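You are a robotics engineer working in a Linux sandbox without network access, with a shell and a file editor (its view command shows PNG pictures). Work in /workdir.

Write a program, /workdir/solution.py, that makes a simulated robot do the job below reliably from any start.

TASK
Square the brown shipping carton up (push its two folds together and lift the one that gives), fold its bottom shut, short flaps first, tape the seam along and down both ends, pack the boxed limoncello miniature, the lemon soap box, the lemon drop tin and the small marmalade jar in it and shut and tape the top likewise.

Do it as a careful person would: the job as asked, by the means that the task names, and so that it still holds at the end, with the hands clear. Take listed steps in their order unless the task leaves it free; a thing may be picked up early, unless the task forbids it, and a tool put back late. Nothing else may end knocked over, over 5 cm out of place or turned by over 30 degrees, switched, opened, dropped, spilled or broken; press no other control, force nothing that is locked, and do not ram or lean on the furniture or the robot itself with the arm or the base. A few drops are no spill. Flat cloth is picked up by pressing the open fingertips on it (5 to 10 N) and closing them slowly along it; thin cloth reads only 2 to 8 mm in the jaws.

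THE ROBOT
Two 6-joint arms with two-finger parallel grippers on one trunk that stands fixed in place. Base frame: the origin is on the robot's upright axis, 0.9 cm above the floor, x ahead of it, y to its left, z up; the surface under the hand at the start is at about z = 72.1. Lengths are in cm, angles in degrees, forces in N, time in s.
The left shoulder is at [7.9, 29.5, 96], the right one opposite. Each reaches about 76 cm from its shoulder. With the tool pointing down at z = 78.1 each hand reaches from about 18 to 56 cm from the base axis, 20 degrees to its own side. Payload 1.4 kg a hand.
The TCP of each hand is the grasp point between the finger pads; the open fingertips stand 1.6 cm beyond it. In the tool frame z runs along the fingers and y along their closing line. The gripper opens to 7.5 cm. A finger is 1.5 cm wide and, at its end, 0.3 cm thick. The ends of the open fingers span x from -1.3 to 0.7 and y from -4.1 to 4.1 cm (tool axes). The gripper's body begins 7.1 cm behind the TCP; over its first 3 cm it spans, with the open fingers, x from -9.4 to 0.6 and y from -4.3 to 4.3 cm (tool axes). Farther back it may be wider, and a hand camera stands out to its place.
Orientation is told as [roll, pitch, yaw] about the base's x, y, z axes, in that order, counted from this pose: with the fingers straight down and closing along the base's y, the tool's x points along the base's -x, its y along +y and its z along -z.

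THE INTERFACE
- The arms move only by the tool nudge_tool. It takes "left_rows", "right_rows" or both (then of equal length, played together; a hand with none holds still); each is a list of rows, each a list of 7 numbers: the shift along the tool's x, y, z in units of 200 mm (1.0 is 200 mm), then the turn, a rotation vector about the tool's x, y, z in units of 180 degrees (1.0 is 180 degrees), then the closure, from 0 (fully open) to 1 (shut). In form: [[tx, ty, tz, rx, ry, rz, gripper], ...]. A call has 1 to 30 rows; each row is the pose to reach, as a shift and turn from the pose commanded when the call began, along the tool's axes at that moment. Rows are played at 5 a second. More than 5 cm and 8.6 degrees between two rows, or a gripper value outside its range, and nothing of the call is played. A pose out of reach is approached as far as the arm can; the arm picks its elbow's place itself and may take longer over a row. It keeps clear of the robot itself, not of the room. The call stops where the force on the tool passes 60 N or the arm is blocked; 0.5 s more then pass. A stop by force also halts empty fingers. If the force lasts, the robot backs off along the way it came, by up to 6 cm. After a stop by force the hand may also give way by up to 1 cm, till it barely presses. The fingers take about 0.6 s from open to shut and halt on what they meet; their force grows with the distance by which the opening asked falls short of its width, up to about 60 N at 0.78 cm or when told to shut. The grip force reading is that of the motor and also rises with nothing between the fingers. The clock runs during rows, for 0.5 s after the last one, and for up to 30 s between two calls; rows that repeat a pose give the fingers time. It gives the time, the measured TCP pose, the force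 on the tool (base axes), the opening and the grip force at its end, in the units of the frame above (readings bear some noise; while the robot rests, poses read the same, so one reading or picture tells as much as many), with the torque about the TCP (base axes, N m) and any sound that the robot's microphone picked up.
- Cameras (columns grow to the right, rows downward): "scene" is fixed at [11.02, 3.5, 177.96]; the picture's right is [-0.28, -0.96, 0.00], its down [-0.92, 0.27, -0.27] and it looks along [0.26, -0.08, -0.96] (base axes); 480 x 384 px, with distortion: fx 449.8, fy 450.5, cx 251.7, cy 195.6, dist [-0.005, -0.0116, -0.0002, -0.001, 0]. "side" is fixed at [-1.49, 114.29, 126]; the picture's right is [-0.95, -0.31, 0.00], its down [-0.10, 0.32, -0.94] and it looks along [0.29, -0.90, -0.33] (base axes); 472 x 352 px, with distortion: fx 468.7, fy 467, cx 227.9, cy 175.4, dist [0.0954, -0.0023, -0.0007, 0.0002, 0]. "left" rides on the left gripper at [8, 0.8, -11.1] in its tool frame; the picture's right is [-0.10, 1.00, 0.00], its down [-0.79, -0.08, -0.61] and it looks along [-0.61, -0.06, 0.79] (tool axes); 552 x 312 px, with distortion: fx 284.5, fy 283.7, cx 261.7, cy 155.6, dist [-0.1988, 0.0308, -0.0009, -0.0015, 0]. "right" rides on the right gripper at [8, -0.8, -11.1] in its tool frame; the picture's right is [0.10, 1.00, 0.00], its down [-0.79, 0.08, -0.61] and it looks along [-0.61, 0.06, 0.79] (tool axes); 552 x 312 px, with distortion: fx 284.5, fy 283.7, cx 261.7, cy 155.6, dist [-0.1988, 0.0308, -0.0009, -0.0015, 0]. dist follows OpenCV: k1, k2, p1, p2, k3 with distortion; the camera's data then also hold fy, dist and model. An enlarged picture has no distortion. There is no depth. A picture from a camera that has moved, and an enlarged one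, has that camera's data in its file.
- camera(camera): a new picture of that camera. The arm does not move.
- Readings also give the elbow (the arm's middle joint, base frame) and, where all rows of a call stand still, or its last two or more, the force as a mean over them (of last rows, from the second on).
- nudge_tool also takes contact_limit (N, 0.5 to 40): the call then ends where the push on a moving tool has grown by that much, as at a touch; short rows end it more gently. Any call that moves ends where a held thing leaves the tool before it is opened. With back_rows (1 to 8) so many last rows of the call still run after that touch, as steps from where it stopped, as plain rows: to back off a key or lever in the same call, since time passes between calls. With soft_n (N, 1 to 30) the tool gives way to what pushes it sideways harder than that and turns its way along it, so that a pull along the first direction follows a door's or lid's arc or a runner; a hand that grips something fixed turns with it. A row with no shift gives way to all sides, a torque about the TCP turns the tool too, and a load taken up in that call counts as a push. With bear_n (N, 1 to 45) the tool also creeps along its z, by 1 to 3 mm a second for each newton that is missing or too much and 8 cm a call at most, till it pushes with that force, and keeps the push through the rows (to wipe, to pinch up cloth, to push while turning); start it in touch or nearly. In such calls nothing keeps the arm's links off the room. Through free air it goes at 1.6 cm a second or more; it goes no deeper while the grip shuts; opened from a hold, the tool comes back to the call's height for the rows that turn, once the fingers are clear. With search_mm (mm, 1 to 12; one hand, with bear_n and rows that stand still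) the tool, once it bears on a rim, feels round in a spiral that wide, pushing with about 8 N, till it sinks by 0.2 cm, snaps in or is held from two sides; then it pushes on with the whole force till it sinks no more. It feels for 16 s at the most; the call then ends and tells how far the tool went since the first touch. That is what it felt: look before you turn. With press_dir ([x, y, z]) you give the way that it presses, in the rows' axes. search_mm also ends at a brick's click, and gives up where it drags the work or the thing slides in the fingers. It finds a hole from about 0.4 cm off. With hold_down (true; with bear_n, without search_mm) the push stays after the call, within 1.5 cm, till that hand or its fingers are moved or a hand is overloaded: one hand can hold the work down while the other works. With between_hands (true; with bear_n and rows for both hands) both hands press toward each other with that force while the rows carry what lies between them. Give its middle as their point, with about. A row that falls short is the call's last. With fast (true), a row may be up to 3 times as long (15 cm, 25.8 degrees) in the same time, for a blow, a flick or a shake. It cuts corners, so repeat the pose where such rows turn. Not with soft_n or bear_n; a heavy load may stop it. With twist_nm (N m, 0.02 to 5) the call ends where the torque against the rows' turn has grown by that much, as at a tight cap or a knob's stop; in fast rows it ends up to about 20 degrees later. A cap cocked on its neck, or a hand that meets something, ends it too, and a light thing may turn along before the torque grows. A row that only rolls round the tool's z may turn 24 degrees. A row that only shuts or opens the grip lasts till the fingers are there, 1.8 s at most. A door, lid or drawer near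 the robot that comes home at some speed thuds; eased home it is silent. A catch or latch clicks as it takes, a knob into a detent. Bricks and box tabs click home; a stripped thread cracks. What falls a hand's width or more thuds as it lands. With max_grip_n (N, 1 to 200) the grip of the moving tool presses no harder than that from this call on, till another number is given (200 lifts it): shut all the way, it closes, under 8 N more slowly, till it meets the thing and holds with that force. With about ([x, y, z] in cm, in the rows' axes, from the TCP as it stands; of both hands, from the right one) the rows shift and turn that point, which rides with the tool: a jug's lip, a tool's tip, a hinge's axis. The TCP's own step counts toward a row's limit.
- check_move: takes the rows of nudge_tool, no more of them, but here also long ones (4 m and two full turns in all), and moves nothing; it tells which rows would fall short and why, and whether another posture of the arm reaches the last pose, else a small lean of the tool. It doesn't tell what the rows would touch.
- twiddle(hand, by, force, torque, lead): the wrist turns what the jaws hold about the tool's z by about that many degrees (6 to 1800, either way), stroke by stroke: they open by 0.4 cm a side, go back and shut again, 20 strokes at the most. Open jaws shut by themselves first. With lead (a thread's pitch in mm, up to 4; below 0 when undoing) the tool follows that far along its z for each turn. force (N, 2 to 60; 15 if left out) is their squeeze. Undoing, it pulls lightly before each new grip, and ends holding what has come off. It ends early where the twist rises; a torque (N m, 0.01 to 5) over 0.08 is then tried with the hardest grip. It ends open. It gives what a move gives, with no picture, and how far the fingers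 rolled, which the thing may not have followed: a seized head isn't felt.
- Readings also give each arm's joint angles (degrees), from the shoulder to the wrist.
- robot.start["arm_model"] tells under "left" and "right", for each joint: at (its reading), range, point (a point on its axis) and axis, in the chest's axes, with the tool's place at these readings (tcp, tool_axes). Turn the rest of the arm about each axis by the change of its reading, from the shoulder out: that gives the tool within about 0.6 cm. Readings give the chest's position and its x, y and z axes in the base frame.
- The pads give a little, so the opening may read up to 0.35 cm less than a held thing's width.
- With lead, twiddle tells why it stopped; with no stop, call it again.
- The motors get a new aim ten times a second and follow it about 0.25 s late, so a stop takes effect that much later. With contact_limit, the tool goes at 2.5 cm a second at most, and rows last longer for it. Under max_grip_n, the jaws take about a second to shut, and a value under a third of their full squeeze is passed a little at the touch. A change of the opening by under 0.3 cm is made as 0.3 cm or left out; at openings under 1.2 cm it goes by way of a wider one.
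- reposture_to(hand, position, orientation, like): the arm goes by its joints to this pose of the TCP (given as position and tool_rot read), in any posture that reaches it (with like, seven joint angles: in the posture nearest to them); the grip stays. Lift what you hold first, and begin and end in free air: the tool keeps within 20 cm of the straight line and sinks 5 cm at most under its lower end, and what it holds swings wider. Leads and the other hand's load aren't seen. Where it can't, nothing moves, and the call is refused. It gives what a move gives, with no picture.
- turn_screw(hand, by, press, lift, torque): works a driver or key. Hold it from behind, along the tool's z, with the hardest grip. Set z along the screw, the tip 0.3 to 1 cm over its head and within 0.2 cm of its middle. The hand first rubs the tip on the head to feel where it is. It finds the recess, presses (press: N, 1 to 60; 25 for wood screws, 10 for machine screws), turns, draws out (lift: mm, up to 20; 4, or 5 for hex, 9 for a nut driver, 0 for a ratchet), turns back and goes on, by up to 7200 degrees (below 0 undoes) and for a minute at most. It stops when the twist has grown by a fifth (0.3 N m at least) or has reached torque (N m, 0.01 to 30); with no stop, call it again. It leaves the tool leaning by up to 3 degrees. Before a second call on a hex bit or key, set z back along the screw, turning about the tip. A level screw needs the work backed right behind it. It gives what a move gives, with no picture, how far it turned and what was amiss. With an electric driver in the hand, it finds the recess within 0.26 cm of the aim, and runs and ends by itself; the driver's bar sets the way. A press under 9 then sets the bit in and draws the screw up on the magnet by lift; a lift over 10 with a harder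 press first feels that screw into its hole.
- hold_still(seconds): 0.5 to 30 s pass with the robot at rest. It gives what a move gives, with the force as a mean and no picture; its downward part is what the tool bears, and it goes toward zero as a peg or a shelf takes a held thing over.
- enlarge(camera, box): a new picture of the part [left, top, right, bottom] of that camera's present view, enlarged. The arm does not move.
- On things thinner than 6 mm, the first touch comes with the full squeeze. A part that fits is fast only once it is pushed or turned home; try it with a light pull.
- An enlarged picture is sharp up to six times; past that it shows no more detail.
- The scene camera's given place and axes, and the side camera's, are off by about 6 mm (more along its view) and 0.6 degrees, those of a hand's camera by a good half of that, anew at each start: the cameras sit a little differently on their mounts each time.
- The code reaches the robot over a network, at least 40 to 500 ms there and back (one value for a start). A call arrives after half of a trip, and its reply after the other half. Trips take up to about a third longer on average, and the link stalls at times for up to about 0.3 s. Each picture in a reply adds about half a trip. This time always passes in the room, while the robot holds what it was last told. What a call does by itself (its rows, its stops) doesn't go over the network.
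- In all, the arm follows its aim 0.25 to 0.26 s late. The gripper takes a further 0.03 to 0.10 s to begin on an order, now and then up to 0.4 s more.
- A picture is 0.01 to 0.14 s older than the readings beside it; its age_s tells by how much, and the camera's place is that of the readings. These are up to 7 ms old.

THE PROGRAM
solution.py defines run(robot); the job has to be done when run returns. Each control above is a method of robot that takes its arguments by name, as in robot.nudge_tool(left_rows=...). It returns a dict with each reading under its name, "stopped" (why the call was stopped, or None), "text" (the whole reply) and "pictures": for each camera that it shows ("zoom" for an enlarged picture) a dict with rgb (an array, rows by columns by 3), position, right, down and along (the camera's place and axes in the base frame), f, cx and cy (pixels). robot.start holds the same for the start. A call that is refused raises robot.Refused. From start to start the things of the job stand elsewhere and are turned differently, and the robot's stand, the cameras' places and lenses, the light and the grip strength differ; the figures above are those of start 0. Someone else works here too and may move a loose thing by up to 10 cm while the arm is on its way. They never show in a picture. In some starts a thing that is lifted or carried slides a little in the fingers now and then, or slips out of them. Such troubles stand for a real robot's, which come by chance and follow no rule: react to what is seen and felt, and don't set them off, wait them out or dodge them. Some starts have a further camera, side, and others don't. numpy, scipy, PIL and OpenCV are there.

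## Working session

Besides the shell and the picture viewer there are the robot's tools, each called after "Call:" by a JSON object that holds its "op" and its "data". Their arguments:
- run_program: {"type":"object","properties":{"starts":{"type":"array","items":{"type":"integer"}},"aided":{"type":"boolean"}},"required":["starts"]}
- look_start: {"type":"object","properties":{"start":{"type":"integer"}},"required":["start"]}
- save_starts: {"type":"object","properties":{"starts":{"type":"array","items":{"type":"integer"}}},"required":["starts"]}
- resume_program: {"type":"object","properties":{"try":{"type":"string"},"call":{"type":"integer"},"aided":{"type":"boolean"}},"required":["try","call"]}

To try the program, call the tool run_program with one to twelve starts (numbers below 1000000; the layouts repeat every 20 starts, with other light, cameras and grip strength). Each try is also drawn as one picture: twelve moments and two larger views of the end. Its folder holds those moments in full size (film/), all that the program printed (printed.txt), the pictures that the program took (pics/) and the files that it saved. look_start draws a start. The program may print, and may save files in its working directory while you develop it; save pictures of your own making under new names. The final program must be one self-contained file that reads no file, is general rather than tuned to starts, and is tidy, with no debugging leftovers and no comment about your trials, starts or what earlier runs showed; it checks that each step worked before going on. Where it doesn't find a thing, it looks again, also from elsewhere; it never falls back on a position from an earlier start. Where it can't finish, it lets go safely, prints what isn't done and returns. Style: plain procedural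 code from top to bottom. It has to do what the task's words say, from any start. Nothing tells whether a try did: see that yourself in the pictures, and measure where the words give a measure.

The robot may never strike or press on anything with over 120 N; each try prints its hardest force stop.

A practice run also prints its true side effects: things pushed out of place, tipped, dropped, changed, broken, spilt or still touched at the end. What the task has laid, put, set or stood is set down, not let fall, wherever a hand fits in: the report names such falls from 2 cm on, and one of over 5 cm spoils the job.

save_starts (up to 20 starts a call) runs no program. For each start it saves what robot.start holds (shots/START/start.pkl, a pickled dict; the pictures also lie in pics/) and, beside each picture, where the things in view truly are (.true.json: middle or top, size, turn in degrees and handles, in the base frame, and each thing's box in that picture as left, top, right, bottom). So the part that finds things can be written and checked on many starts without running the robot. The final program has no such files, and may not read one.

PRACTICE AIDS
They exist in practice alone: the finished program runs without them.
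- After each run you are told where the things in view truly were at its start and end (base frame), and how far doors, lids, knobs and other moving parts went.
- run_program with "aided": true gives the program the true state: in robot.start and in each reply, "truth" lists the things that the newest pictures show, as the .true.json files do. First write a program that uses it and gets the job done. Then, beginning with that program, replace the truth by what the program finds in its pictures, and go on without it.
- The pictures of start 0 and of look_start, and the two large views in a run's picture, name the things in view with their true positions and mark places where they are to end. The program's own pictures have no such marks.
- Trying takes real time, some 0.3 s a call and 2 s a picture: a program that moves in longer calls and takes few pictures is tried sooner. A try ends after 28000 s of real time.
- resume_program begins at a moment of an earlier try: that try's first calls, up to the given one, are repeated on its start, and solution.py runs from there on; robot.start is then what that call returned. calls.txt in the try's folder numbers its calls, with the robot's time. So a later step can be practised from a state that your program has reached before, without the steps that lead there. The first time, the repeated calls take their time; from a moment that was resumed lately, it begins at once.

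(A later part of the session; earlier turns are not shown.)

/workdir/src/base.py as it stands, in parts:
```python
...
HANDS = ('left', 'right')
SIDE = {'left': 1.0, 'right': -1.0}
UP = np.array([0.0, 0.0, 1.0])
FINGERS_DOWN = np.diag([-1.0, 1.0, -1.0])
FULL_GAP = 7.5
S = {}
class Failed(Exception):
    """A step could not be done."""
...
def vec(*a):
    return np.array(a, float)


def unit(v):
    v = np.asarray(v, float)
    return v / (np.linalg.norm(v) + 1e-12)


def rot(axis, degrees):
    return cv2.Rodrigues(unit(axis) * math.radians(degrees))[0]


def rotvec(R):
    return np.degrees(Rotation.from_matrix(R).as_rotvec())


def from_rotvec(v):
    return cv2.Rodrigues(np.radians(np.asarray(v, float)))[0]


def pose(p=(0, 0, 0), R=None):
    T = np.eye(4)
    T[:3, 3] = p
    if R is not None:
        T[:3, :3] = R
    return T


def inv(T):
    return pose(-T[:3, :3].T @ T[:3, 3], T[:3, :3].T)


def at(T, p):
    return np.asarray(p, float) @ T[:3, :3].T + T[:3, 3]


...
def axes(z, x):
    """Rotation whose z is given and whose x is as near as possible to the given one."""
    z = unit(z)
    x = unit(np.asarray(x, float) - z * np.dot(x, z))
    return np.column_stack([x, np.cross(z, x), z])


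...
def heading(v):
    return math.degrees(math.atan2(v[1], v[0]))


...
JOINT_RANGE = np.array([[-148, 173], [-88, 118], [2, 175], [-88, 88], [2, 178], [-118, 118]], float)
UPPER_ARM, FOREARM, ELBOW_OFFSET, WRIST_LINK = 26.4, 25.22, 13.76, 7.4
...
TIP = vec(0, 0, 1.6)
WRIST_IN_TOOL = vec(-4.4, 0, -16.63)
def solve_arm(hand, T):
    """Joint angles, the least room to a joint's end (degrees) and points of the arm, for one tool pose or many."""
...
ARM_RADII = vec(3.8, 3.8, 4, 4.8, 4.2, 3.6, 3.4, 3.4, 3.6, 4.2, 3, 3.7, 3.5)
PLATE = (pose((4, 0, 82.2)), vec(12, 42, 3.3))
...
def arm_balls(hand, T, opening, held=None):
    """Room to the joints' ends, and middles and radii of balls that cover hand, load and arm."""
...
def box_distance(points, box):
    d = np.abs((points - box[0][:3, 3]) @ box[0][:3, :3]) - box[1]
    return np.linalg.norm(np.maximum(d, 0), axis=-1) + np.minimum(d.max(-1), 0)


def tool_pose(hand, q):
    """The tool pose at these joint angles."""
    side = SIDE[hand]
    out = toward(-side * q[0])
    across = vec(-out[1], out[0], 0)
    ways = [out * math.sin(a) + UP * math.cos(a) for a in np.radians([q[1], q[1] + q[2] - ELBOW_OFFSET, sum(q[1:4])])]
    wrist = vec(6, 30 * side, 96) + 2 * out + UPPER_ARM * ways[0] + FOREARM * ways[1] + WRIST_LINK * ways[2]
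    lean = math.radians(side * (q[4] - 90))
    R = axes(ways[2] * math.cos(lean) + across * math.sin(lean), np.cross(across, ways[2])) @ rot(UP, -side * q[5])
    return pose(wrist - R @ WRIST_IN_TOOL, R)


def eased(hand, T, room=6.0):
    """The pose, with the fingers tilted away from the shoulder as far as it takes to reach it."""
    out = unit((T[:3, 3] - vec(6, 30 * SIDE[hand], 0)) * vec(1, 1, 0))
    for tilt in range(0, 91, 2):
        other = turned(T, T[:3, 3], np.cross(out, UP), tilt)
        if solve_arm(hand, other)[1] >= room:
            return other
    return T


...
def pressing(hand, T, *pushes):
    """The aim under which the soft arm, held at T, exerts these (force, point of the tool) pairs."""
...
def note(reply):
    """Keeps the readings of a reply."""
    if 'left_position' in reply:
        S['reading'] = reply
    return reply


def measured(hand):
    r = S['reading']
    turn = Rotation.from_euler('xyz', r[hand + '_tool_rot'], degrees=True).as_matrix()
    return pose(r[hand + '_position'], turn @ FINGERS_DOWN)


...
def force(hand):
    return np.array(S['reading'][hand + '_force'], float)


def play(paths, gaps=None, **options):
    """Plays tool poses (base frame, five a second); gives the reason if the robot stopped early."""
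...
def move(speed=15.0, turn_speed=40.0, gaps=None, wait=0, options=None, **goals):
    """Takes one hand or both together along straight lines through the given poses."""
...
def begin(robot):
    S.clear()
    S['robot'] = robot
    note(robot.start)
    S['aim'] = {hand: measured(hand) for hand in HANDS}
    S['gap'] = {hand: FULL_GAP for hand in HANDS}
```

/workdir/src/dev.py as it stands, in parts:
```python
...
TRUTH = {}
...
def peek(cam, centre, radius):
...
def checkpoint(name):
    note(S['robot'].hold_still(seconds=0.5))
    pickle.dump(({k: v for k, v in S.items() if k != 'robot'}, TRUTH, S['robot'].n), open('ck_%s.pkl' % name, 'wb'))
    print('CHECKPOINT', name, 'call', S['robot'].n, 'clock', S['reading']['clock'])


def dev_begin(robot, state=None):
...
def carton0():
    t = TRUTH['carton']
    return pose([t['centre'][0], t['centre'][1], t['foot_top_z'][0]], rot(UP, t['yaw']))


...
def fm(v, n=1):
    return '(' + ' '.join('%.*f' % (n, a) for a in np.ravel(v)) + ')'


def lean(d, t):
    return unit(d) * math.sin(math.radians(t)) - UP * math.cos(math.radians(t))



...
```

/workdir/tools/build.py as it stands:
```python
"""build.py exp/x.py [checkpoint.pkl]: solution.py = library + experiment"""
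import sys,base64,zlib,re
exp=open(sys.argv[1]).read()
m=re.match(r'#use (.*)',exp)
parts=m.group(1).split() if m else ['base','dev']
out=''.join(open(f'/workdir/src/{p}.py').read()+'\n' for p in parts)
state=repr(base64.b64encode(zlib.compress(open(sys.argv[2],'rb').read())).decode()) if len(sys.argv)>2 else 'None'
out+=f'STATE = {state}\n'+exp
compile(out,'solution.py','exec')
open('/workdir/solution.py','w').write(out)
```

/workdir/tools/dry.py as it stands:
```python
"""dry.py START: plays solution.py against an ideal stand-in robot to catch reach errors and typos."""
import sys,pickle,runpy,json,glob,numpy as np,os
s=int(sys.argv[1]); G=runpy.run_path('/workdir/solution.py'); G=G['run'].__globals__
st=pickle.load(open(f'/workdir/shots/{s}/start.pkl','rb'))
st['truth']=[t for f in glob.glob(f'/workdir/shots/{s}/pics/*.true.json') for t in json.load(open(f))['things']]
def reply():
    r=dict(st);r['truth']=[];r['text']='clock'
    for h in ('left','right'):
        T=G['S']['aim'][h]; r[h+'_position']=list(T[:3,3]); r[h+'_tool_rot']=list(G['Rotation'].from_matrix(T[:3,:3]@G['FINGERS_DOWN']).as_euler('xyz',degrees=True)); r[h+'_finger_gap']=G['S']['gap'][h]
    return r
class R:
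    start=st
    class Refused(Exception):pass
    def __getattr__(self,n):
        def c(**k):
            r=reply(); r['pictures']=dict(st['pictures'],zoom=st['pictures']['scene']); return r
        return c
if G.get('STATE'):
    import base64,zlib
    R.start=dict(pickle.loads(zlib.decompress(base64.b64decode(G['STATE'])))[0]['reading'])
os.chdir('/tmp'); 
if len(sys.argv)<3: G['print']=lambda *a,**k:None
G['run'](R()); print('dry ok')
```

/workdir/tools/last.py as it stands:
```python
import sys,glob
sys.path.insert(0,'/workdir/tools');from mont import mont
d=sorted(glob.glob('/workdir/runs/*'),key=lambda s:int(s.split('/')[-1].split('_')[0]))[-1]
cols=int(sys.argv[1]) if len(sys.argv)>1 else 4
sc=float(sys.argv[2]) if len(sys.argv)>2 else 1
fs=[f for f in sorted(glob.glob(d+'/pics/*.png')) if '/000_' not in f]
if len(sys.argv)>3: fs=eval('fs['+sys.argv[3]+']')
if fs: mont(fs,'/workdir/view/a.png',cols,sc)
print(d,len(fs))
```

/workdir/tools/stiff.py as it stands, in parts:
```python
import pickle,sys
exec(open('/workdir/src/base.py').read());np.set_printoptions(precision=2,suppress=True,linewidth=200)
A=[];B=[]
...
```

View /workdir/view/a.png

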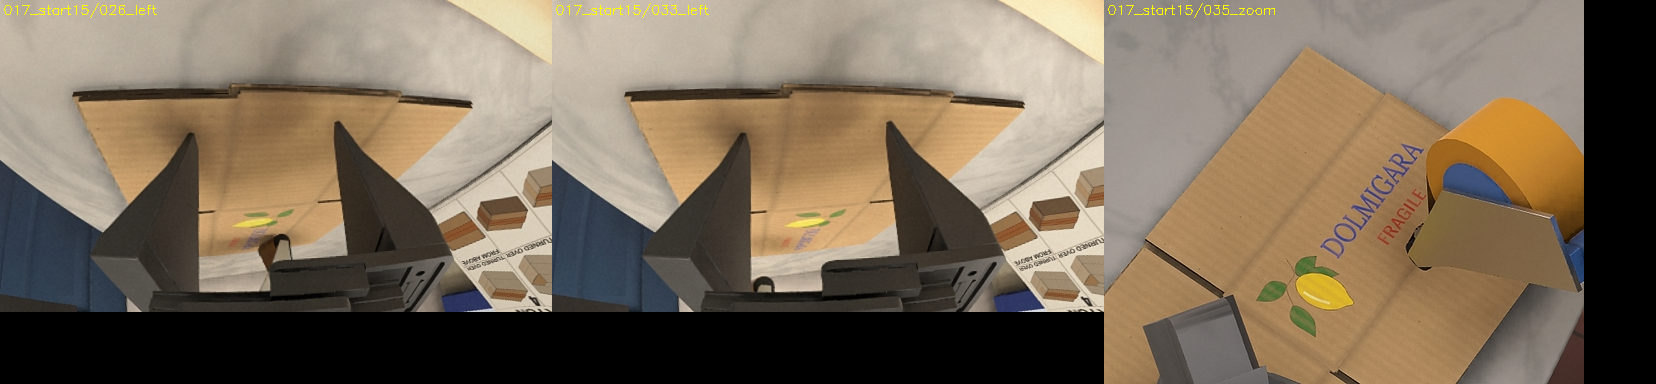

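```bash
cd /workdir; python3 - <<'E'
s=open('src/base.py').read()
a=s.index('def tool_pose(hand, q):'); b=s.index('def eased(')
s=s[:a]+'''def tool_pose(hand, q):
    """The tool pose at these joint angles, for one set or many."""
    side = SIDE[hand]
    q = np.radians(q)[..., None]
    out = np.cos(q[..., 0, :]) * vec(1, 0, 0) - side * np.sin(q[..., 0, :]) * vec(0, 1, 0)
    across = np.cross(UP, out)
    upper, fore, link = [out * np.sin(a) + UP * np.cos(a) for a in (
        q[..., 1, :], q[..., 1:3, :].sum(-2) - math.radians(ELBOW_OFFSET), q[..., 1:4, :].sum(-2))]
    wrist = vec(6, 30 * side, 96) + 2 * out + UPPER_ARM * upper + FOREARM * fore + WRIST_LINK * link
    z = link * np.sin(q[..., 4, :]) - side * across * np.cos(q[..., 4, :])
    back = np.cross(across, link)
    x = back * np.cos(q[..., 5, :]) - side * np.cross(z, back) * np.sin(q[..., 5, :])
    R = np.stack([x, np.cross(z, x), z], -1)
    return pose(wrist - R @ WRIST_IN_TOOL, R)


'''+s[b:]
a=s.index('def pose('); b=s.index('def inv(')
s=s[:a]+'''def pose(p=(0, 0, 0), R=np.eye(3)):
    """A 4 x 4 pose, or a stack of them."""
    T = np.zeros(np.broadcast_shapes(np.shape(p)[:-1], np.shape(R)[:-2]) + (4, 4))
    T[..., :3, :3], T[..., :3, 3], T[..., 3, 3] = R, p, 1
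    return T


'''+s[b:]
s=s.replace("    S['gap'] = {hand: FULL_GAP for hand in HANDS}\n","    S['gap'] = {hand: FULL_GAP for hand in HANDS}\n    S['held'] = {hand: None for hand in HANDS}\n    S['things'] = {}\n")
open('src/base.py','w').write(s)
E
cat > src/plan.py <<'E'
# ---------------------------------------------------------------- the carton's shape

LENGTH, WIDTH, HEIGHT, BOARD, FLAP = 22.0, 15.0, 10.1, 0.35, 7.55
WALLS = ('front', 'right', 'back', 'left')
ENDS = {'bottom': -1, 'top': 1}


def panels(K, angle=90.0, folds=None):
    """Boxes (pose, half sizes) of walls and flaps. K is the carton's middle: x along the long walls, y to its top."""
    half = WIDTH / 2 * vec(math.cos(math.radians(angle)), 0, math.sin(math.radians(angle)))
    corners = [vec(x * LENGTH / 2, 0, 0) + s * half for x, s in ((-1, -1), (1, -1), (1, 1), (-1, 1))]
    boxes = {}
    for i, wall in enumerate(WALLS):
        a, b = corners[i], corners[(i + 1) % 4]
        span, height = np.linalg.norm(b - a) / 2, HEIGHT / 2 - BOARD * (i % 2)
        W = K @ pose((a + b) / 2, axes(np.cross(b - a, (0, 1, 0)), b - a)) @ pose((0, 0, -BOARD / 2))
        boxes[wall] = (W, vec(span, height, BOARD / 2))
        for end, s in ENDS.items():
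            hinge = W @ pose((0, s * height, 0), rot((s, 0, 0), (folds or {}).get((wall, end), 0.0)))
            boxes[wall, end] = (hinge @ pose((0, s * FLAP / 2, 0)), vec(span - BOARD, FLAP / 2, BOARD / 2))
    return boxes


# ---------------------------------------------------------------- keeping clear

def other(hand):
    return HANDS[hand == 'left']


def clearance(hand, T, opening=None, boxes=None, touching=False, partner=True):
    """Room to the joints' ends and distance to all that is known, for a stack of tool poses."""
    room, middles, radii = arm_balls(hand, T, S['gap'][hand] if opening is None else opening, S['held'][hand])
    if boxes is None:
        boxes = [box for thing in S['things'].values() for box in thing]
    free = middles[..., 2] - S['table']
    for box in boxes:
        free = np.minimum(free, box_distance(middles, box))
    if touching:
        free[..., :len(FINGER_SLACK)] += FINGER_SLACK
    free = np.minimum(free, box_distance(middles, PLATE) - 1.5)
    for side in (1, -1):
        foot = box_distance(middles[..., :-len(ARM_RADII), :], (pose((6, 30 * side, 92)), vec(6, 6, 8)))
        free[..., :-len(ARM_RADII)] = np.minimum(free[..., :-len(ARM_RADII)], foot - 1.5)
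    if partner is not False:
        mate = other(hand)
        _, theirs, sizes = arm_balls(mate, measured(mate) if partner is True else partner, S['gap'][mate], S['held'][mate])
        square = (middles ** 2).sum(-1)[..., None] + (theirs ** 2).sum(-1)[..., None, :] - 2 * middles @ np.swapaxes(theirs, -1, -2)
        free = np.minimum(free, (np.sqrt(np.maximum(square, 0)) - sizes).min(-1) - 1.5)
    return room, (free - radii).min(-1)


FINGER_SLACK = np.repeat([9, 9, 9, 2, 2, 1.2, 1.2, 1.2], 2)


def joint_line(hand, a, b, step=3.5, turn_step=8.0):
    """Tool poses along a straight line between two sets of joint angles."""
    T = tool_pose(hand, np.linspace(a, b, 13))
    shift = np.linalg.norm(np.diff(T[:, :3, 3], axis=0), axis=1).max()
    turn = np.linalg.norm(rotvec(T[1:, :3, :3] @ np.swapaxes(T[:-1, :3, :3], 1, 2)), axis=1).max()
    return tool_pose(hand, np.linspace(a, b, 2 + int(12 * max(shift / step, turn / turn_step)))[1:])


def route(hand, start, goal, margin=3.0):
    """Tool poses of a clear way between two poses, by up to two stations."""
    ends = np.array([start, goal])
    a, b = solve_arm(hand, ends)[0]
    end_room = clearance(hand, ends)[1] - 0.3

    def clear(p, q):
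        T = joint_line(hand, p, q, 2.0, 5.0)
        away = np.linalg.norm(T[:, None, :3, 3] - ends[:, :3, 3], axis=-1)
        return (clearance(hand, T)[1] >= np.minimum(margin, (end_room + 0.2 * away).min(1))).all()

    def length(*way):
        return sum(np.linalg.norm((p - q) * vec(1, 1, 0.7, 0.4, 0.4, 0.25), axis=-1) for p, q in zip(way, way[1:]))

    way = [a, b]
    if not clear(a, b):
        dice = np.random.default_rng(0)
        stations = a + (b - a) * dice.random((900, 1)) + dice.normal(size=(900, 6)) * dice.uniform(4, 35, (900, 1))
        stations = np.clip(stations, JOINT_RANGE[:, 0] + vec(5, 5, 30, 5, 8, 5), JOINT_RANGE[:, 1] - 8)
        T = tool_pose(hand, stations)
        stations = stations[(clearance(hand, T)[1] > margin) & (np.abs(solve_arm(hand, T)[0] - stations).max(1) < 1)]
        firsts, lasts = [], []
        for q in stations[np.argsort(length(a, stations, b))]:
            first, last = clear(a, q), clear(q, b)
            ways = [[a, q, b]] if first and last else [[a, q, p, b] for p in lasts[:5] if first] + [[a, p, q, b] for p in firsts[:5] if last]
            way = next((w for w in ways if len(w) == 3 or clear(w[1], w[2])), None)
            if way:
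                break
            firsts, lasts = firsts + [q] * int(first), lasts + [q] * int(last)
        else:
            raise Failed('no clear way for the %s hand' % hand)
    return [T for p, q in zip(way, way[1:]) for T in joint_line(hand, p, q)]


def travel(hand, goal, opening=None):
    """Takes a hand through free air to a pose."""
    if solve_arm(hand, goal)[1] < 1:
        raise Failed('the %s hand cannot reach %s %s' % (hand, np.round(goal[:3, 3]), np.round(solve_arm(hand, goal)[0])))
    before = S['gap'][hand]
    S['gap'][hand] = max(before, opening or 0)
    if play({hand: route(hand, S['aim'][hand], goal) + [goal]}, {hand: before if opening is None else opening}):
        raise Failed('the %s hand met something on its way' % hand)


def slanted(azimuths, leans, rolls):
    """All hand rotations with the fingers leaning so far from straight down toward these headings, and so rolled."""
    grid = np.stack(np.meshgrid(azimuths, -np.asarray(leans, float), rolls, indexing='ij'), -1).reshape(-1, 3)
    return Rotation.from_euler('ZYZ', grid, degrees=True).as_matrix() @ FINGERS_DOWN


def placed(points, R, spot=TIP):
    """Tool poses that put a spot of the hand at these points; for a stack of rotations, one row of poses for each."""
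    R = R[:, None] if R.ndim == 3 else R
    return pose(np.asarray(points, float) - R @ np.asarray(spot, float), R)


def choose(hand, paths, bonus=0.0, enough=2.5, **settings):
    """Which of these paths (paths x poses x 4 x 4) keeps clearest of things and of the joints' ends, and its merit."""
    room = solve_arm(hand, paths)[1].min(1)
    able = np.flatnonzero(room > 3)
    if not len(able):
        raise Failed('the %s hand cannot reach %s' % (hand, np.round(paths[0, 0, :3, 3])))
    free = clearance(hand, paths[able], **settings)[1].min(1)
    merit = np.minimum(np.minimum(free, room[able] / 6), enough) + 0.05 * np.minimum(free, 6) + 0.01 * np.minimum(room[able], 30)
    k = np.argmax(merit + np.broadcast_to(bonus, len(paths))[able])
    if S.get('verbose'):
        print('   choose', hand, len(able), 'free %.1f room %.0f' % (free[k], room[able[k]]), 'z', np.round(paths[able[k], -1, :3, 2], 2), 'q', np.round(solve_arm(hand, paths[able[k], -1])[0]))
    return able[k], merit[k]
E
cat >> src/dev.py <<'E'


def true_carton(tag=None):
    """(K, angle, folds) from the newest truth."""
    n = max(t['call'] for k, t in TRUTH.items() if k.startswith('carton ') and 'now' in t)
    seen = {k: t for k, t in TRUTH.items() if t['call'] == n and k.startswith('carton') and 'centre' in t and 'leaflet' not in k}
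    folds = {tuple(k.split()[1:3]): t['now'] for k, t in TRUTH.items() if k.endswith('flap')}
    key = lambda k: 'front' if k == 'carton' else k.split()[1] if k.endswith('wall') else tuple(k.split()[1:3])
    def res(x):
        P = panels(pose(x[:3], from_rotvec(x[3:6])), x[6], folds); r = []
        for k, t in seen.items():
            r += list(P[key(k)][0][:3, 3] - t['centre'])
            if k.endswith('flap'): r += list(8 * (P[key(k)][0][:3, 0] * ENDS[key(k)[1]] - t['axis']))
            if k.endswith('wall'): r += [x[6] - (180 - t['now'] if 'back' in k else t['now'])]
        return np.array(r)
    c = np.mean([t['centre'] for t in seen.values()], 0); best = None
    for R in Rotation.create_group('O'):
        s = optimize.least_squares(res, np.r_[c, np.degrees(R.as_rotvec()), 60], max_nfev=40)
        if best is None or s.cost < best.cost: best = s
        if best.cost < 0.3: break
    x = best.x; K = pose(x[:3], from_rotvec(x[3:6]))
    S['things']['carton'] = list(panels(K, x[6], folds).values())
    if tag is not None:
        print('[%d] %s carton' % (S['robot'].n, tag), fm(x[:3]), 'e az %.0f z %.2f' % (heading(K[:3, 0]), K[2, 0]), 'fz %.2f nz %.2f' % (K[2, 1], K[2, 2]), 'ang %.1f' % x[6], 'cost %.2f' % best.cost if best.cost > .3 else '',
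              ' '.join('%s%s=%.0f' % (key(k)[0][0], key(k)[1][0], t['now']) for k, t in seen.items() if k.endswith('flap') and abs(t['now']) > 1))
    return K, x[6], folds


def shot(centre=None, radius=24, cam='side'):
    if centre is None: centre = np.mean([b[0][:3, 3] for b in S['things']['carton']], 0)
    peek(cam, centre, radius)


def true_things():
    S['table'] = TRUTH['carton']['foot_top_z'][0] if 'carton' in TRUTH else TRUTH['carton left wall']['centre'][2] - 0.8
    for k, t in TRUTH.items():
        if 'size' in t and 'centre' in t and k != 'carton': S['things'][k] = [(pose(t['centre'], rot(UP, t['yaw'])), np.array(t['size']) / 2)]
    S['verbose'] = True
E
cat > exp/e6.py <<'E'
#use base plan dev
def run(robot):
    robot=dev_begin(robot); true_things(); true_carton('start')
    C=carton0(); e,f=C[:3,0],C[:3,1]; az=heading(f)
    w=lambda h,s=TIP: fm(at(inv(C)@measured(h),s),2)+fm(force(h),0)
    P=placed(at(C,[[19,0,7],[19,0,1.2]]),slanted([az],[15,25,35],[0])); k,_=choose('right',P,touching=True)
    travel('right',P[k,0]); move(right=[P[k,1],pressing('right',P[k,1],(-8*UP,TIP))],speed=6)
    RL=slanted([az-35],[58],[-90])[0]; sp=vec(0,-3.9*np.sign(RL[2,1]),1.6)
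    print(RL)
    L=lambda y,z: placed(at(C,[1.5,y,z]),RL,sp)
    travel('left',L(-15.5,5)); move(left=[L(-15.5,0.5),pressing('left',L(-15.5,0),(-2*UP,sp))],speed=5,wait=2); print('table',w('left',sp))
    z=at(inv(C)@measured('left'),sp)[2]
    move(left=[L(-15.5,z+1.5),L(-14.5,z+0.65)],speed=3,wait=2); print('up',w('left',sp)); shot(at(C,[2,-12,1]),5)
    move(left=L(-11.3,z+0.65),speed=2,wait=2); print('in',w('left',sp)); shot(at(C,[2,-12,1]),5); robot.camera(camera='left')
    move(left=[L(-10.8,z),pressing('left',L(-10.8,z+.35),(-5*UP,sp))],speed=2,wait=2); print('press',w('left',sp)); shot(at(C,[2,-12,1]),5); robot.camera(camera='scene')
    K,ang,_=true_carton('pressed'); C=carton0()
    move(right=P[k,0])
    RR=axes(lean(-e+0.4*f,35),-f); Rr=lambda x,z,y=-2: placed(at(C,[x,y,z]),RR)
    travel('right',Rr(28,6),0.1); move(right=[Rr(28,0.5),Rr(28,-0.8)],wait=2,speed=6); zr=at(inv(C)@measured('right'),TIP)[2]
    move(right=[Rr(27,zr+.2),Rr(24.7,zr+.2)],speed=3,wait=2); print(w('right'))
    move(right=Rr(24.2,zr+4.5),speed=3,wait=2); print(w('right')); true_carton('crack'); shot()
    move(right=Rr(28,zr+1.5),speed=4); 
    move(left=[L(-11.5,z+1),L(-17,z+2.5),L(-18,z+6)],speed=6); robot.camera(camera='scene'); true_carton('free')
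    checkpoint('crack')
    C=carton0()
    RL=axes(lean(e,30),-f); RL=slanted([heading(e)+15],[32],[-90])[0]; L=lambda x,z: placed(at(C,[x,0,z]),RL)
    travel('left',L(-12.5,6),0.1); move(left=[L(-12.5,1),pressing('left',L(-12.5,0.5),(-5*UP,TIP))],speed=5,wait=2); print('stop',w('left'))
    move(right=Rr(28,1.5,0))
    for x,z in ((22,1.5),(19,2.5),(17,5),(15,9),(12,12),(9,13)):
        move(right=Rr(x,z,0),speed=4,wait=1); print(w('left'),w('right')); true_carton('')
        if x in (17,9): shot()
    move(right=[Rr(15,12,0),Rr(26,8,0)],speed=6); robot.camera(camera='scene'); true_carton('back')
    checkpoint('open')
E
python3 tools/build.py exp/e6.py && python3 tools/dry.py 15 v | head -30
```

```text
[0] start carton (48.8 -19.1 72.6) e az -96 z 0.00 fz -0.00 nz 1.00 ang 2.0  
   choose right 3 free 4.6 room 57 z [ 0.26 -0.03 -0.97] q [ -1.  43. 101.  21.  91.   5.]
[[ 0.66  0.4   0.64]
 [ 0.75 -0.35 -0.56]
 [-0.    0.85 -0.53]]Traceback (most recent call last):
  File "/workdir/tools/dry.py", line 23, in <module>
    G['run'](R()); print('dry ok')
    ~~~~~~~~^^^^^
  File "/workdir/solution.py", line 596, in run
    travel('left',L(-15.5,5)); move(left=[L(-15.5,0.5),pressing('left',L(-15.5,0),(-2*UP,sp))],speed=5,wait=2); print('table',w('left',sp))
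                               ~~~~^^^^^^^^^^^^^^^^^^^^^^^^^^^^^^^^^^^^^^^^^^^^^^^^^^^^^^^^^^^^^^^^^^^^^^^^^^^
  File "/workdir/solution.py", line 283, in move
    return play(paths, gaps, **(options or {}))
  File "/workdir/solution.py", line 246, in play
    raise Failed('the %s hand cannot reach %s %s room %.1f plate %.1f' % (hand, np.round(T[:3, 3]), np.round(solve_arm(hand, T)[0]), room, (box_distance(middles, PLATE) - radii).min()))
<run_path>.Failed: the left hand cannot reach [ 35. -12.  78.] [ 67.  49. 119. -43. 112. -75.] room 42.7 plate 1.6
```

```bash
cd /workdir; python3 - <<'E'
s=open('exp/e6.py').read()
s=s.replace("""RL=slanted([az-35],[58],[-90])[0]; sp=vec(0,-3.9*np.sign(RL[2,1]),1.6)
    print(RL)""","""Rs=slanted(az-np.arange(10,51,10),[48,52,56],[-90]); sp=vec(0,-3.9,1.6)
    RL=Rs[choose('left',placed(at(C,[[1.5,-15.5,-1],[1.5,-11,0]]),Rs,sp),touching=True,bonus=0.5*Rs[:,:,2]@f)[0]]""")
open('exp/e6.py','w').write(s)
E
python3 tools/build.py exp/e6.py && python3 tools/dry.py 15 v 2>&1| cut -c1-200 | grep -v "carton (" | tail -30
```

```text
   choose right 3 free 4.6 room 57 z [ 0.26 -0.03 -0.97] q [ -1.  43. 101.  21.  91.   5.]
   choose left 15 free 2.3 room 29 z [ 0.42 -0.62 -0.67] q [ 57.  50. 109. -27.  91. -89.]
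table (0.56 -16.32 -1.30)(0 -0 -1)
up (1.50 -14.50 -0.65)(0 -0 -1)
in (1.50 -11.30 -0.65)(0 -0 -1)
press (-0.92 -13.19 -4.38)(0 -0 -1)
(24.70 -2.00 -0.60)(0 -0 0)
(24.20 -2.00 3.70)(0 -0 0)
CHECKPOINT crack call 22 clock 0.0
Traceback (most recent call last):
  File "/workdir/tools/dry.py", line 23, in <module>
    G['run'](R()); print('dry ok')
    ~~~~~~~~^^^^^
  File "/workdir/solution.py", line 612, in run
    travel('left',L(-12.5,6),0.1); move(left=[L(-12.5,1),pressing('left',L(-12.5,0.5),(-5*UP,TIP))],speed=5,wait=2); print('stop',w('left'))
    ~~~~~~^^^^^^^^^^^^^^^^^^^^^^^
  File "/workdir/solution.py", line 399, in travel
    raise Failed('the %s hand cannot reach %s %s' % (hand, np.round(goal[:3, 3]), np.round(solve_arm(hand, goal)[0])))
<run_path>.Failed: the left hand cannot reach [51.  2. 79.] [  28.   45.   93.   21.   65. -139.]
```

```bash
cd /workdir; python3 - <<'E'
s=open('exp/e6.py').read()
s=s.replace("RL=axes(lean(e,30),-f); RL=slanted([heading(e)+15],[32],[-90])[0];","RL=slanted([heading(e)+10],[25],[80])[0];")
open('exp/e6.py','w').write(s)
E
python3 tools/build.py exp/e6.py && python3 tools/dry.py 15 2>&1| cut -c1-200 | tail -3
```

```text
dry ok
```

Call:
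{"op": "run_program", "data": {"starts": [15], "aided": true}}

```text
start 15: the program crashed; ended at 49 s after 22 calls; force stops 0; side effects: none; picture: runs/018_start15/film.png
truly, at the start (base frame, cm): brown shipping carton middle [49.6, -11.7, 72.2], turned -96.0 degrees; boxed limoncello miniature middle [62.2, 21.3, 74.7], turned 172.0 degrees; brown shipping carton inside top [45.1, -11.2, 79.9], turned -96.0 degrees; lemon soap box middle [63.9, 29.9, 74.3], turned 172.0 degrees; lemon drop tin middle [64.5, 9.8, 74.2], turned 169.0 degrees; small marmalade jar middle [55.7, 11.5, 74.8], turned 169.0 degrees; brown shipping carton front bottom flap middle [40.7, -10.8, 72.2], turned to 0.0 degrees (shut 90.0, open 0.0); brown shipping carton back bottom flap middle [39.2, -25.7, 73.1], turned to 0.0 degrees (shut 90.0, open 0.0); brown shipping carton left bottom flap middle [41.5, -7.3, 72.8], turned to 0.0 degrees (shut 90.0, open 0.0); brown shipping carton back wall middle [48.0, -26.6, 73.1], turned to 178.0 degrees (shut 90.0, open 0.0); brown shipping carton left wall middle [49.9, -8.2, 72.8], turned to 2.0 degrees (shut 90.0, open 0.0); terracotta tile middle [45.8, 64.3, 72.5], turned -88.0 degrees; brown shipping carton front top flap middle [58.4, -12.6, 72.2], turned to 0.0 degrees (shut 90.0, open 0.0); brown shipping carton left top flap middle [58.4, -9.1, 72.8], turned to 0.0 degrees (shut 90.0, open 0.0); brown shipping carton back top flap middle [56.9, -27.5, 73.1], turned to 0.0 degrees (shut 90.0, open 0.0); folded blue t-shirt middle [65.2, 64.1, 77.2], turned -87.0 degrees
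truly, at the end (base frame, cm): brown shipping carton middle [53.5, -12.2, 72.2], turned -106.0 degrees; boxed limoncello miniature middle [62.2, 21.3, 74.7], turned 172.0 degrees; brown shipping carton inside top [49.2, -10.9, 79.9], turned -106.0 degrees; lemon soap box middle [63.9, 29.9, 74.3], turned 172.0 degrees; lemon drop tin middle [64.5, 9.8, 74.2], turned 169.0 degrees; small marmalade jar middle [55.7, 11.5, 74.8], turned 169.0 degrees; brown shipping carton right wall middle [48.2, -30.0, 72.4], turned to 2.0 degrees (shut 90.0, open 0.0); brown shipping carton front bottom flap middle [45.0, -9.7, 72.2], turned to 0.0 degrees (shut 90.0, open 0.0); brown shipping carton left bottom flap middle [46.3, -6.4, 72.9], turned to -0.3 degrees (shut 90.0, open 0.0); brown shipping carton right bottom flap middle [40.1, -27.5, 72.4], turned to 0.0 degrees (shut 90.0, open 0.0); brown shipping carton back wall middle [49.2, -26.6, 73.1], turned to 178.0 degrees (shut 90.0, open 0.0); brown shipping carton back bottom flap middle [40.7, -24.1, 73.1], turned to 0.0 degrees (shut 90.0, open 0.0); brown shipping carton back top flap middle [57.8, -29.1, 73.1], turned to 0.0 degrees (shut 90.0, open 0.0); blue tape gun middle [56.7, -51.5, 74.9], turned -7.0 degrees; brown shipping carton left wall middle [54.5, -8.8, 72.8], turned to 2.0 degrees (shut 90.0, open 0.0); brown shipping carton left top flap middle [62.6, -11.2, 72.8], turned to 0.0 degrees (shut 90.0, open 0.0)
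truly, parts that move: brown shipping carton front bottom flap turns from 90 (shut) to 0 (open) degrees: 0 at the start, -0.1 to 0 on the way, 0 at the end; brown shipping carton back bottom flap turns from 90 (shut) to 0 (open) degrees: 0 at the start, 0 to 0 on the way, 0 at the end; brown shipping carton left bottom flap turns from 90 (shut) to 0 (open) degrees: 0 at the start, -0.3 to 0 on the way, -0.3 at the end; brown shipping carton back wall turns from 90 (shut) to 0 (open) degrees: 178 at the start, 178 to 178 on the way, 178 at the end; brown shipping carton left wall turns from 90 (shut) to 0 (open) degrees: 2 at the start, 2 to 2 on the way, 2 at the end; brown shipping carton front top flap turns from 90 (shut) to 0 (open) degrees: 0 at the start, 0 to 0 on the way, 0 at the end; brown shipping carton left top flap turns from 90 (shut) to 0 (open) degrees: 0 at the start, 0 to 0 on the way, 0 at the end; brown shipping carton back top flap turns from 90 (shut) to 0 (open) degrees: 0 at the start, 0 to 0 on the way, 0 at the end
[0] start carton (48.8 -19.1 72.6) e az -96 z 0.00 fz -0.00 nz 1.00 ang 2.0  
   choose right 3 free 4.6 room 57 z [ 0.26 -0.03 -0.97] q [ -1.  43. 101.  21.  91.   5.]
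   choose left 15 free 2.3 room 29 z [ 0.42 -0.62 -0.67] q [ 57.  50. 109. -27.  91. -89.]
table (1.47 -15.60 1.70)(-8 10 18)
up (1.45 -14.61 2.45)(-1 1 1)
in (0.89 -11.82 2.36)(-3 3 5)
press (1.03 -11.38 1.86)(-2 2 8)
[12] pressed carton (50.3 -20.1 72.7) e az -103 z -0.00 fz 0.00 nz 1.00 ang 2.0  
(24.89 -2.19 0.05)(1 -1 -0)
(24.35 -2.15 4.13)(-0 -0 0)
[17] crack carton (50.6 -19.1 72.6) e az -104 z 0.00 fz -0.00 nz 1.00 ang 2.0  
[21] free carton (51.4 -19.4 72.7) e az -106 z -0.00 fz -0.00 nz 1.00 ang 2.0  
CHECKPOINT crack call 22 clock 48.7
Traceback (most recent call last):
  File "solution.py", line 612, in run
    travel('left',L(-12.5,6),0.1); move(left=[L(-12.5,1),pressing('left',L(-12.5,0.5),(-5*UP,TIP))],speed=5,wait=2); print('stop',w('left'))
    ~~~~~~^^^^^^^^^^^^^^^^^^^^^^^
  File "solution.py", line 399, in travel
    raise Failed('the %s hand cannot reach %s %s' % (hand, np.round(goal[:3, 3]), np.round(solve_arm(hand, goal)[0])))
<run_path>.Failed: the left hand cannot reach [57.  0. 79.] [23. 84. 14. 71. 68. 19.]
```

```bash
cd /workdir; python3 tools/last.py 4 0.85
```

```text
/workdir/runs/018_start15 7
```

View /workdir/view/a.png

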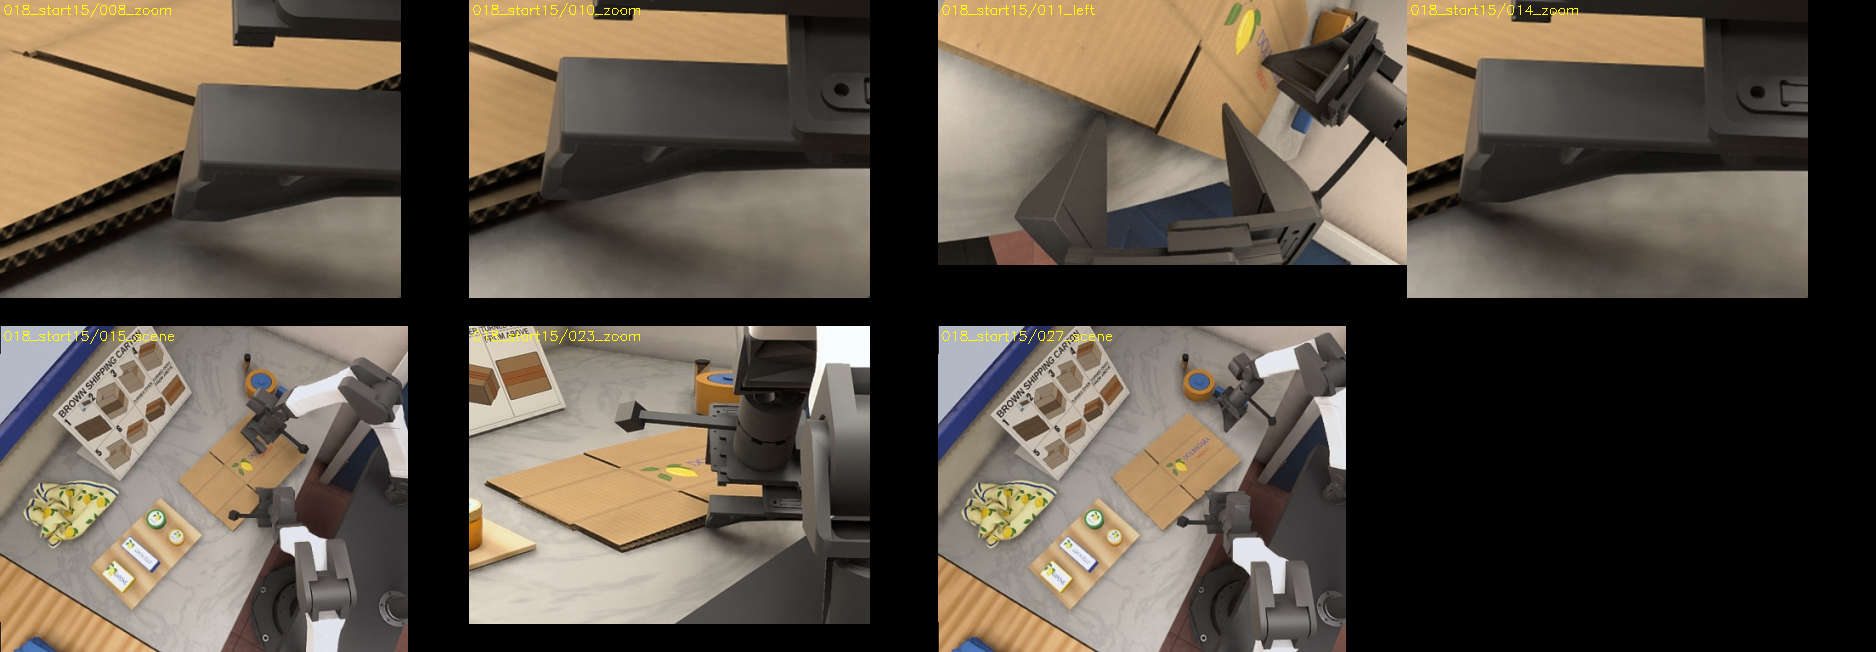

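```bash
cd /workdir; cat > exp/c1.py <<'E'
#use base plan dev
def run(robot):
    robot=dev_begin(robot); true_things(); K,_,_=true_carton('start')
    S['things']['leaflet']=[(pose((85,-20,86)),vec(20,50,14))]
    out=[]; rng=np.random.default_rng(int(K[0,3]*10))
    park={h:tool_pose(h,vec(-35,-10,75,70,90,0)) for h in HANDS}
    for h in HANDS: travel(h,park[h],0.1)
    out.append(('scene',robot.camera(camera='scene')['pictures']['scene'],S['reading']))
    out.append(('scene',peek('scene',K[:3,3],28),S['reading']))
    for h in HANDS:
        q=rng.uniform(JOINT_RANGE[:,0]+8,JOINT_RANGE[:,1]-8,(400000,6)); q[:,0]=rng.uniform(-40,80,len(q)); q=q[q[:,2]>40]
        T=tool_pose(h,q); d=K[:3,3]-(T[:,:3,3]+T[:,:3,:3]@vec(8,0,-11.1)); r=np.linalg.norm(d,axis=1)
        ok=((T[:,:3,:3]@unit((-0.45,0,0.89))*d).sum(1)/r>0.985)&(r>24)&(r<40)&(-d[:,2]/r>0.55)
        q,T=q[ok],T[ok]; ok=(clearance(h,T)[1]>5)&(np.abs(solve_arm(h,T)[0]-q).max(1)<1); q=q[ok]
        pick=[0]
        while len(pick)<24: pick.append(np.argmax(np.linalg.norm((q[:,None]-q[pick])/q.std(0),axis=2).min(1)))
        q=q[pick]; q=q[np.argsort(q[:,5])]
        for a in q:
            travel(h,tool_pose(h,a)); note(robot.hold_still(seconds=0.5))
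            out.append((h,robot.camera(camera=h)['pictures'][h],S['reading']))
        travel(h,park[h])
    pickle.dump((K,out),open('views.pkl','wb'))
E
python3 tools/build.py exp/c1.py && time python3 tools/dry.py 15 2>&1| cut -c1-200 | tail -3;  python3 tools/dry.py 5 2>&1| cut -c1-200 | tail -3; python3 tools/dry.py 11 2>&1| cut -c1-200 | tail -3
```

```text
dry ok
dry ok
dry ok
real	0m1.474s
user	0m1.461s
sys	0m0.180s
```

Call:
{"op": "run_program", "data": {"starts": [15,5,11], "aided": true}}

```text
start 15: the program ran to its end; ended at 257 s after 150 calls; force stops 0; side effects: none; picture: runs/019_start15/film.png
truly, at the start (base frame, cm): brown shipping carton middle [49.6, -11.7, 72.2], turned -96.0 degrees; boxed limoncello miniature middle [62.2, 21.3, 74.7], turned 172.0 degrees; brown shipping carton inside top [45.1, -11.2, 79.9], turned -96.0 degrees; lemon soap box middle [63.9, 29.9, 74.3], turned 172.0 degrees; lemon drop tin middle [64.5, 9.8, 74.2], turned 169.0 degrees; small marmalade jar middle [55.7, 11.5, 74.8], turned 169.0 degrees; brown shipping carton front bottom flap middle [40.7, -10.8, 72.2], turned to 0.0 degrees (shut 90.0, open 0.0); brown shipping carton back bottom flap middle [39.2, -25.7, 73.1], turned to 0.0 degrees (shut 90.0, open 0.0); brown shipping carton left bottom flap middle [41.5, -7.3, 72.8], turned to 0.0 degrees (shut 90.0, open 0.0); brown shipping carton back wall middle [48.0, -26.6, 73.1], turned to 178.0 degrees (shut 90.0, open 0.0); brown shipping carton left wall middle [49.9, -8.2, 72.8], turned to 2.0 degrees (shut 90.0, open 0.0); terracotta tile middle [45.8, 64.3, 72.5], turned -88.0 degrees; brown shipping carton front top flap middle [58.4, -12.6, 72.2], turned to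 0.0 degrees (shut 90.0, open 0.0); brown shipping carton left top flap middle [58.4, -9.1, 72.8], turned to 0.0 degrees (shut 90.0, open 0.0); brown shipping carton back top flap middle [56.9, -27.5, 73.1], turned to 0.0 degrees (shut 90.0, open 0.0); folded blue t-shirt middle [65.2, 64.1, 77.2], turned -87.0 degrees
truly, at the end (base frame, cm): brown shipping carton middle [49.6, -11.7, 72.2], turned -96.0 degrees; boxed limoncello miniature middle [62.2, 21.3, 74.7], turned 172.0 degrees; brown shipping carton inside top [45.1, -11.2, 79.9], turned -96.0 degrees; lemon soap box middle [63.9, 29.9, 74.3], turned 172.0 degrees; lemon drop tin middle [64.5, 9.8, 74.2], turned 169.0 degrees; small marmalade jar middle [55.7, 11.5, 74.8], turned 169.0 degrees
truly, parts that move: brown shipping carton front bottom flap turns from 90 (shut) to 0 (open) degrees: 0 at the start, 0 to 0 on the way, 0 at the end; brown shipping carton back bottom flap turns from 90 (shut) to 0 (open) degrees: 0 at the start, 0 to 0 on the way, 0 at the end; brown shipping carton left bottom flap turns from 90 (shut) to 0 (open) degrees: 0 at the start, 0 to 0 on the way, 0 at the end; brown shipping carton back wall turns from 90 (shut) to 0 (open) degrees: 178 at the start, 178 to 178 on the way, 178 at the end; brown shipping carton left wall turns from 90 (shut) to 0 (open) degrees: 2 at the start, 2 to 2 on the way, 2 at the end; brown shipping carton front top flap turns from 90 (shut) to 0 (open) degrees: 0 at the start, 0 to 0 on the way, 0 at the end; brown shipping carton left top flap turns from 90 (shut) to 0 (open) degrees: 0 at the start, 0 to 0 on the way, 0 at the end; brown shipping carton back top flap turns from 90 (shut) to 0 (open) degrees: 0 at the start, 0 to 0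 on the way, 0 at the end
[0] start carton (48.8 -19.1 72.6) e az -96 z 0.00 fz -0.00 nz 1.00 ang 2.0

start 5: the program ran to its end; ended at 191 s after 150 calls; force stops 0; side effects: none; picture: runs/019_start5/film.png
truly, at the start (base frame, cm): brown shipping carton middle [37.1, -18.7, 72.6], turned -70.0 degrees; boxed limoncello miniature middle [50.4, 20.4, 75.1], turned -143.0 degrees; brown shipping carton inside top [32.9, -20.2, 80.2], turned -70.0 degrees; lemon soap box middle [45.8, 27.2, 74.7], turned -143.0 degrees; lemon drop tin middle [59.7, 14.4, 74.6], turned -146.0 degrees; small marmalade jar middle [52.6, 9.6, 75.2], turned -146.0 degrees; brown shipping carton left wall middle [35.9, -15.4, 73.2], turned to 2.0 degrees (shut 90.0, open 0.0); brown shipping carton left bottom flap middle [27.9, -18.3, 73.2], turned to 0.0 degrees (shut 90.0, open 0.0); brown shipping carton left top flap middle [43.9, -12.5, 73.2], turned to 0.0 degrees (shut 90.0, open 0.0); brown shipping carton front bottom flap middle [28.8, -21.7, 72.6], turned to 0.0 degrees (shut 90.0, open 0.0); brown shipping carton front top flap middle [45.5, -15.6, 72.6], turned to 0.0 degrees (shut 90.0, open 0.0); brown shipping carton back wall middle [42.3, -32.8, 73.5], turned to 178.0 degrees (shut 90.0, open 0.0); brown shipping carton back bottom flap middle [33.9, -35.8, 73.5], turned to 0.0 degrees (shut 90.0, open 0.0); brown shipping carton back top flap middle [50.6, -29.7, 73.5], turned to 0.0 degrees (shut 90.0, open 0.0); brown shipping carton right top flap middle [51.5, -33.1, 72.8], turned to -0.0 degrees (shut 90.0, open 0.0); terracotta tile middle [44.6, 61.1, 72.8], turned -98.0 degrees
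truly, at the end (base frame, cm): brown shipping carton middle [37.1, -18.7, 72.6], turned -70.0 degrees; boxed limoncello miniature middle [50.4, 20.4, 75.1], turned -143.0 degrees; brown shipping carton inside top [32.9, -20.2, 80.2], turned -70.0 degrees; lemon soap box middle [45.8, 27.2, 74.7], turned -143.0 degrees; lemon drop tin middle [59.7, 14.4, 74.6], turned -146.0 degrees; small marmalade jar middle [52.6, 9.6, 75.2], turned -146.0 degrees; blue tape gun middle [34.4, -53.4, 75.3], turned 1.0 degrees
truly, parts that move: brown shipping carton left wall turns from 90 (shut) to 0 (open) degrees: 2 at the start, 2 to 2 on the way, 2 at the end; brown shipping carton left bottom flap turns from 90 (shut) to 0 (open) degrees: 0 at the start, 0 to 0 on the way, 0 at the end; brown shipping carton left top flap turns from 90 (shut) to 0 (open) degrees: 0 at the start, 0 to 0 on the way, 0 at the end; brown shipping carton front bottom flap turns from 90 (shut) to 0 (open) degrees: 0 at the start, 0 to 0 on the way, 0 at the end; brown shipping carton front top flap turns from 90 (shut) to 0 (open) degrees: 0 at the start, 0 to 0 on the way, 0 at the end; brown shipping carton back wall turns from 90 (shut) to 0 (open) degrees: 178 at the start, 178 to 178 on the way, 178 at the end; brown shipping carton back bottom flap turns from 90 (shut) to 0 (open) degrees: 0 at the start, 0 to 0 on the way, 0 at the end; brown shipping carton back top flap turns from 90 (shut) to 0 (open) degrees: 0 at the start, 0 to 0 on the way, 0 at the end
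[0] start carton (39.7 -25.7 73.0) e az -70 z -0.00 fz -0.00 nz 1.00 ang 2.0

start 11: the program ran to its end; ended at 246 s after 151 calls; force stops 0; side effects: none; picture: runs/019_start11/film.png
truly, at the start (base frame, cm): brown shipping carton middle [42.8, -16.1, 72.9], turned -102.0 degrees; boxed limoncello miniature middle [59.7, 12.4, 75.3], turned 71.0 degrees; brown shipping carton inside top [38.4, -15.2, 80.5], turned -102.0 degrees; lemon soap box middle [68.0, 9.0, 74.9], turned 71.0 degrees; lemon drop tin middle [47.7, 12.3, 75.0], turned 68.0 degrees; small marmalade jar middle [51.1, 20.7, 75.5], turned 68.0 degrees; brown shipping carton back bottom flap middle [31.0, -29.0, 73.8], turned to 0.0 degrees (shut 90.0, open 0.0); brown shipping carton front bottom flap middle [34.1, -14.3, 72.9], turned to 0.0 degrees (shut 90.0, open 0.0); brown shipping carton back wall middle [39.7, -30.8, 73.8], turned to 178.0 degrees (shut 90.0, open 0.0); brown shipping carton left bottom flap middle [35.2, -10.9, 73.5], turned to 0.0 degrees (shut 90.0, open 0.0); brown shipping carton left wall middle [43.5, -12.7, 73.5], turned to 2.0 degrees (shut 90.0, open 0.0); brown shipping carton back top flap middle [48.4, -32.6, 73.8], turned to 0.0 degrees (shut 90.0, open 0.0); brown shipping carton front top flap middle [51.5, -17.9, 72.9], turned to 0.0 degrees (shut 90.0, open 0.0); brown shipping carton left top flap middle [51.8, -14.4, 73.5], turned to 0.0 degrees (shut 90.0, open 0.0); terracotta tile middle [45.1, 60.4, 73.1], turned -89.0 degrees; folded blue t-shirt middle [64.6, 59.7, 77.8], turned -89.0 degrees
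truly, at the end (base frame, cm): brown shipping carton middle [42.8, -16.1, 72.9], turned -102.0 degrees; boxed limoncello miniature middle [59.7, 12.4, 75.3], turned 71.0 degrees; brown shipping carton inside top [38.4, -15.2, 80.5], turned -102.0 degrees; lemon soap box middle [68.0, 9.0, 74.9], turned 71.0 degrees; lemon drop tin middle [47.7, 12.3, 75.0], turned 68.0 degrees; small marmalade jar middle [51.1, 20.7, 75.5], turned 68.0 degrees
truly, parts that move: brown shipping carton back bottom flap turns from 90 (shut) to 0 (open) degrees: 0 at the start, 0 to 0 on the way, 0 at the end; brown shipping carton front bottom flap turns from 90 (shut) to 0 (open) degrees: 0 at the start, 0 to 0 on the way, 0 at the end; brown shipping carton back wall turns from 90 (shut) to 0 (open) degrees: 178 at the start, 178 to 178 on the way, 178 at the end; brown shipping carton left bottom flap turns from 90 (shut) to 0 (open) degrees: 0 at the start, 0 to 0 on the way, 0 at the end; brown shipping carton left wall turns from 90 (shut) to 0 (open) degrees: 2 at the start, 2 to 2 on the way, 2 at the end; brown shipping carton back top flap turns from 90 (shut) to 0 (open) degrees: 0 at the start, 0 to 0 on the way, 0 at the end; brown shipping carton front top flap turns from 90 (shut) to 0 (open) degrees: 0 at the start, 0 to 0 on the way, 0 at the end; brown shipping carton left top flap turns from 90 (shut) to 0 (open) degrees: 0 at the start, 0 to 0 on the way, 0 at the end
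[0] start carton (41.2 -23.4 73.3) e az -102 z 0.00 fz 0.00 nz 1.00 ang 2.0
```

```bash
cd /workdir; python3 tools/last.py 5 0.6 1::3
```

```text
/workdir/runs/019_start11 17
```

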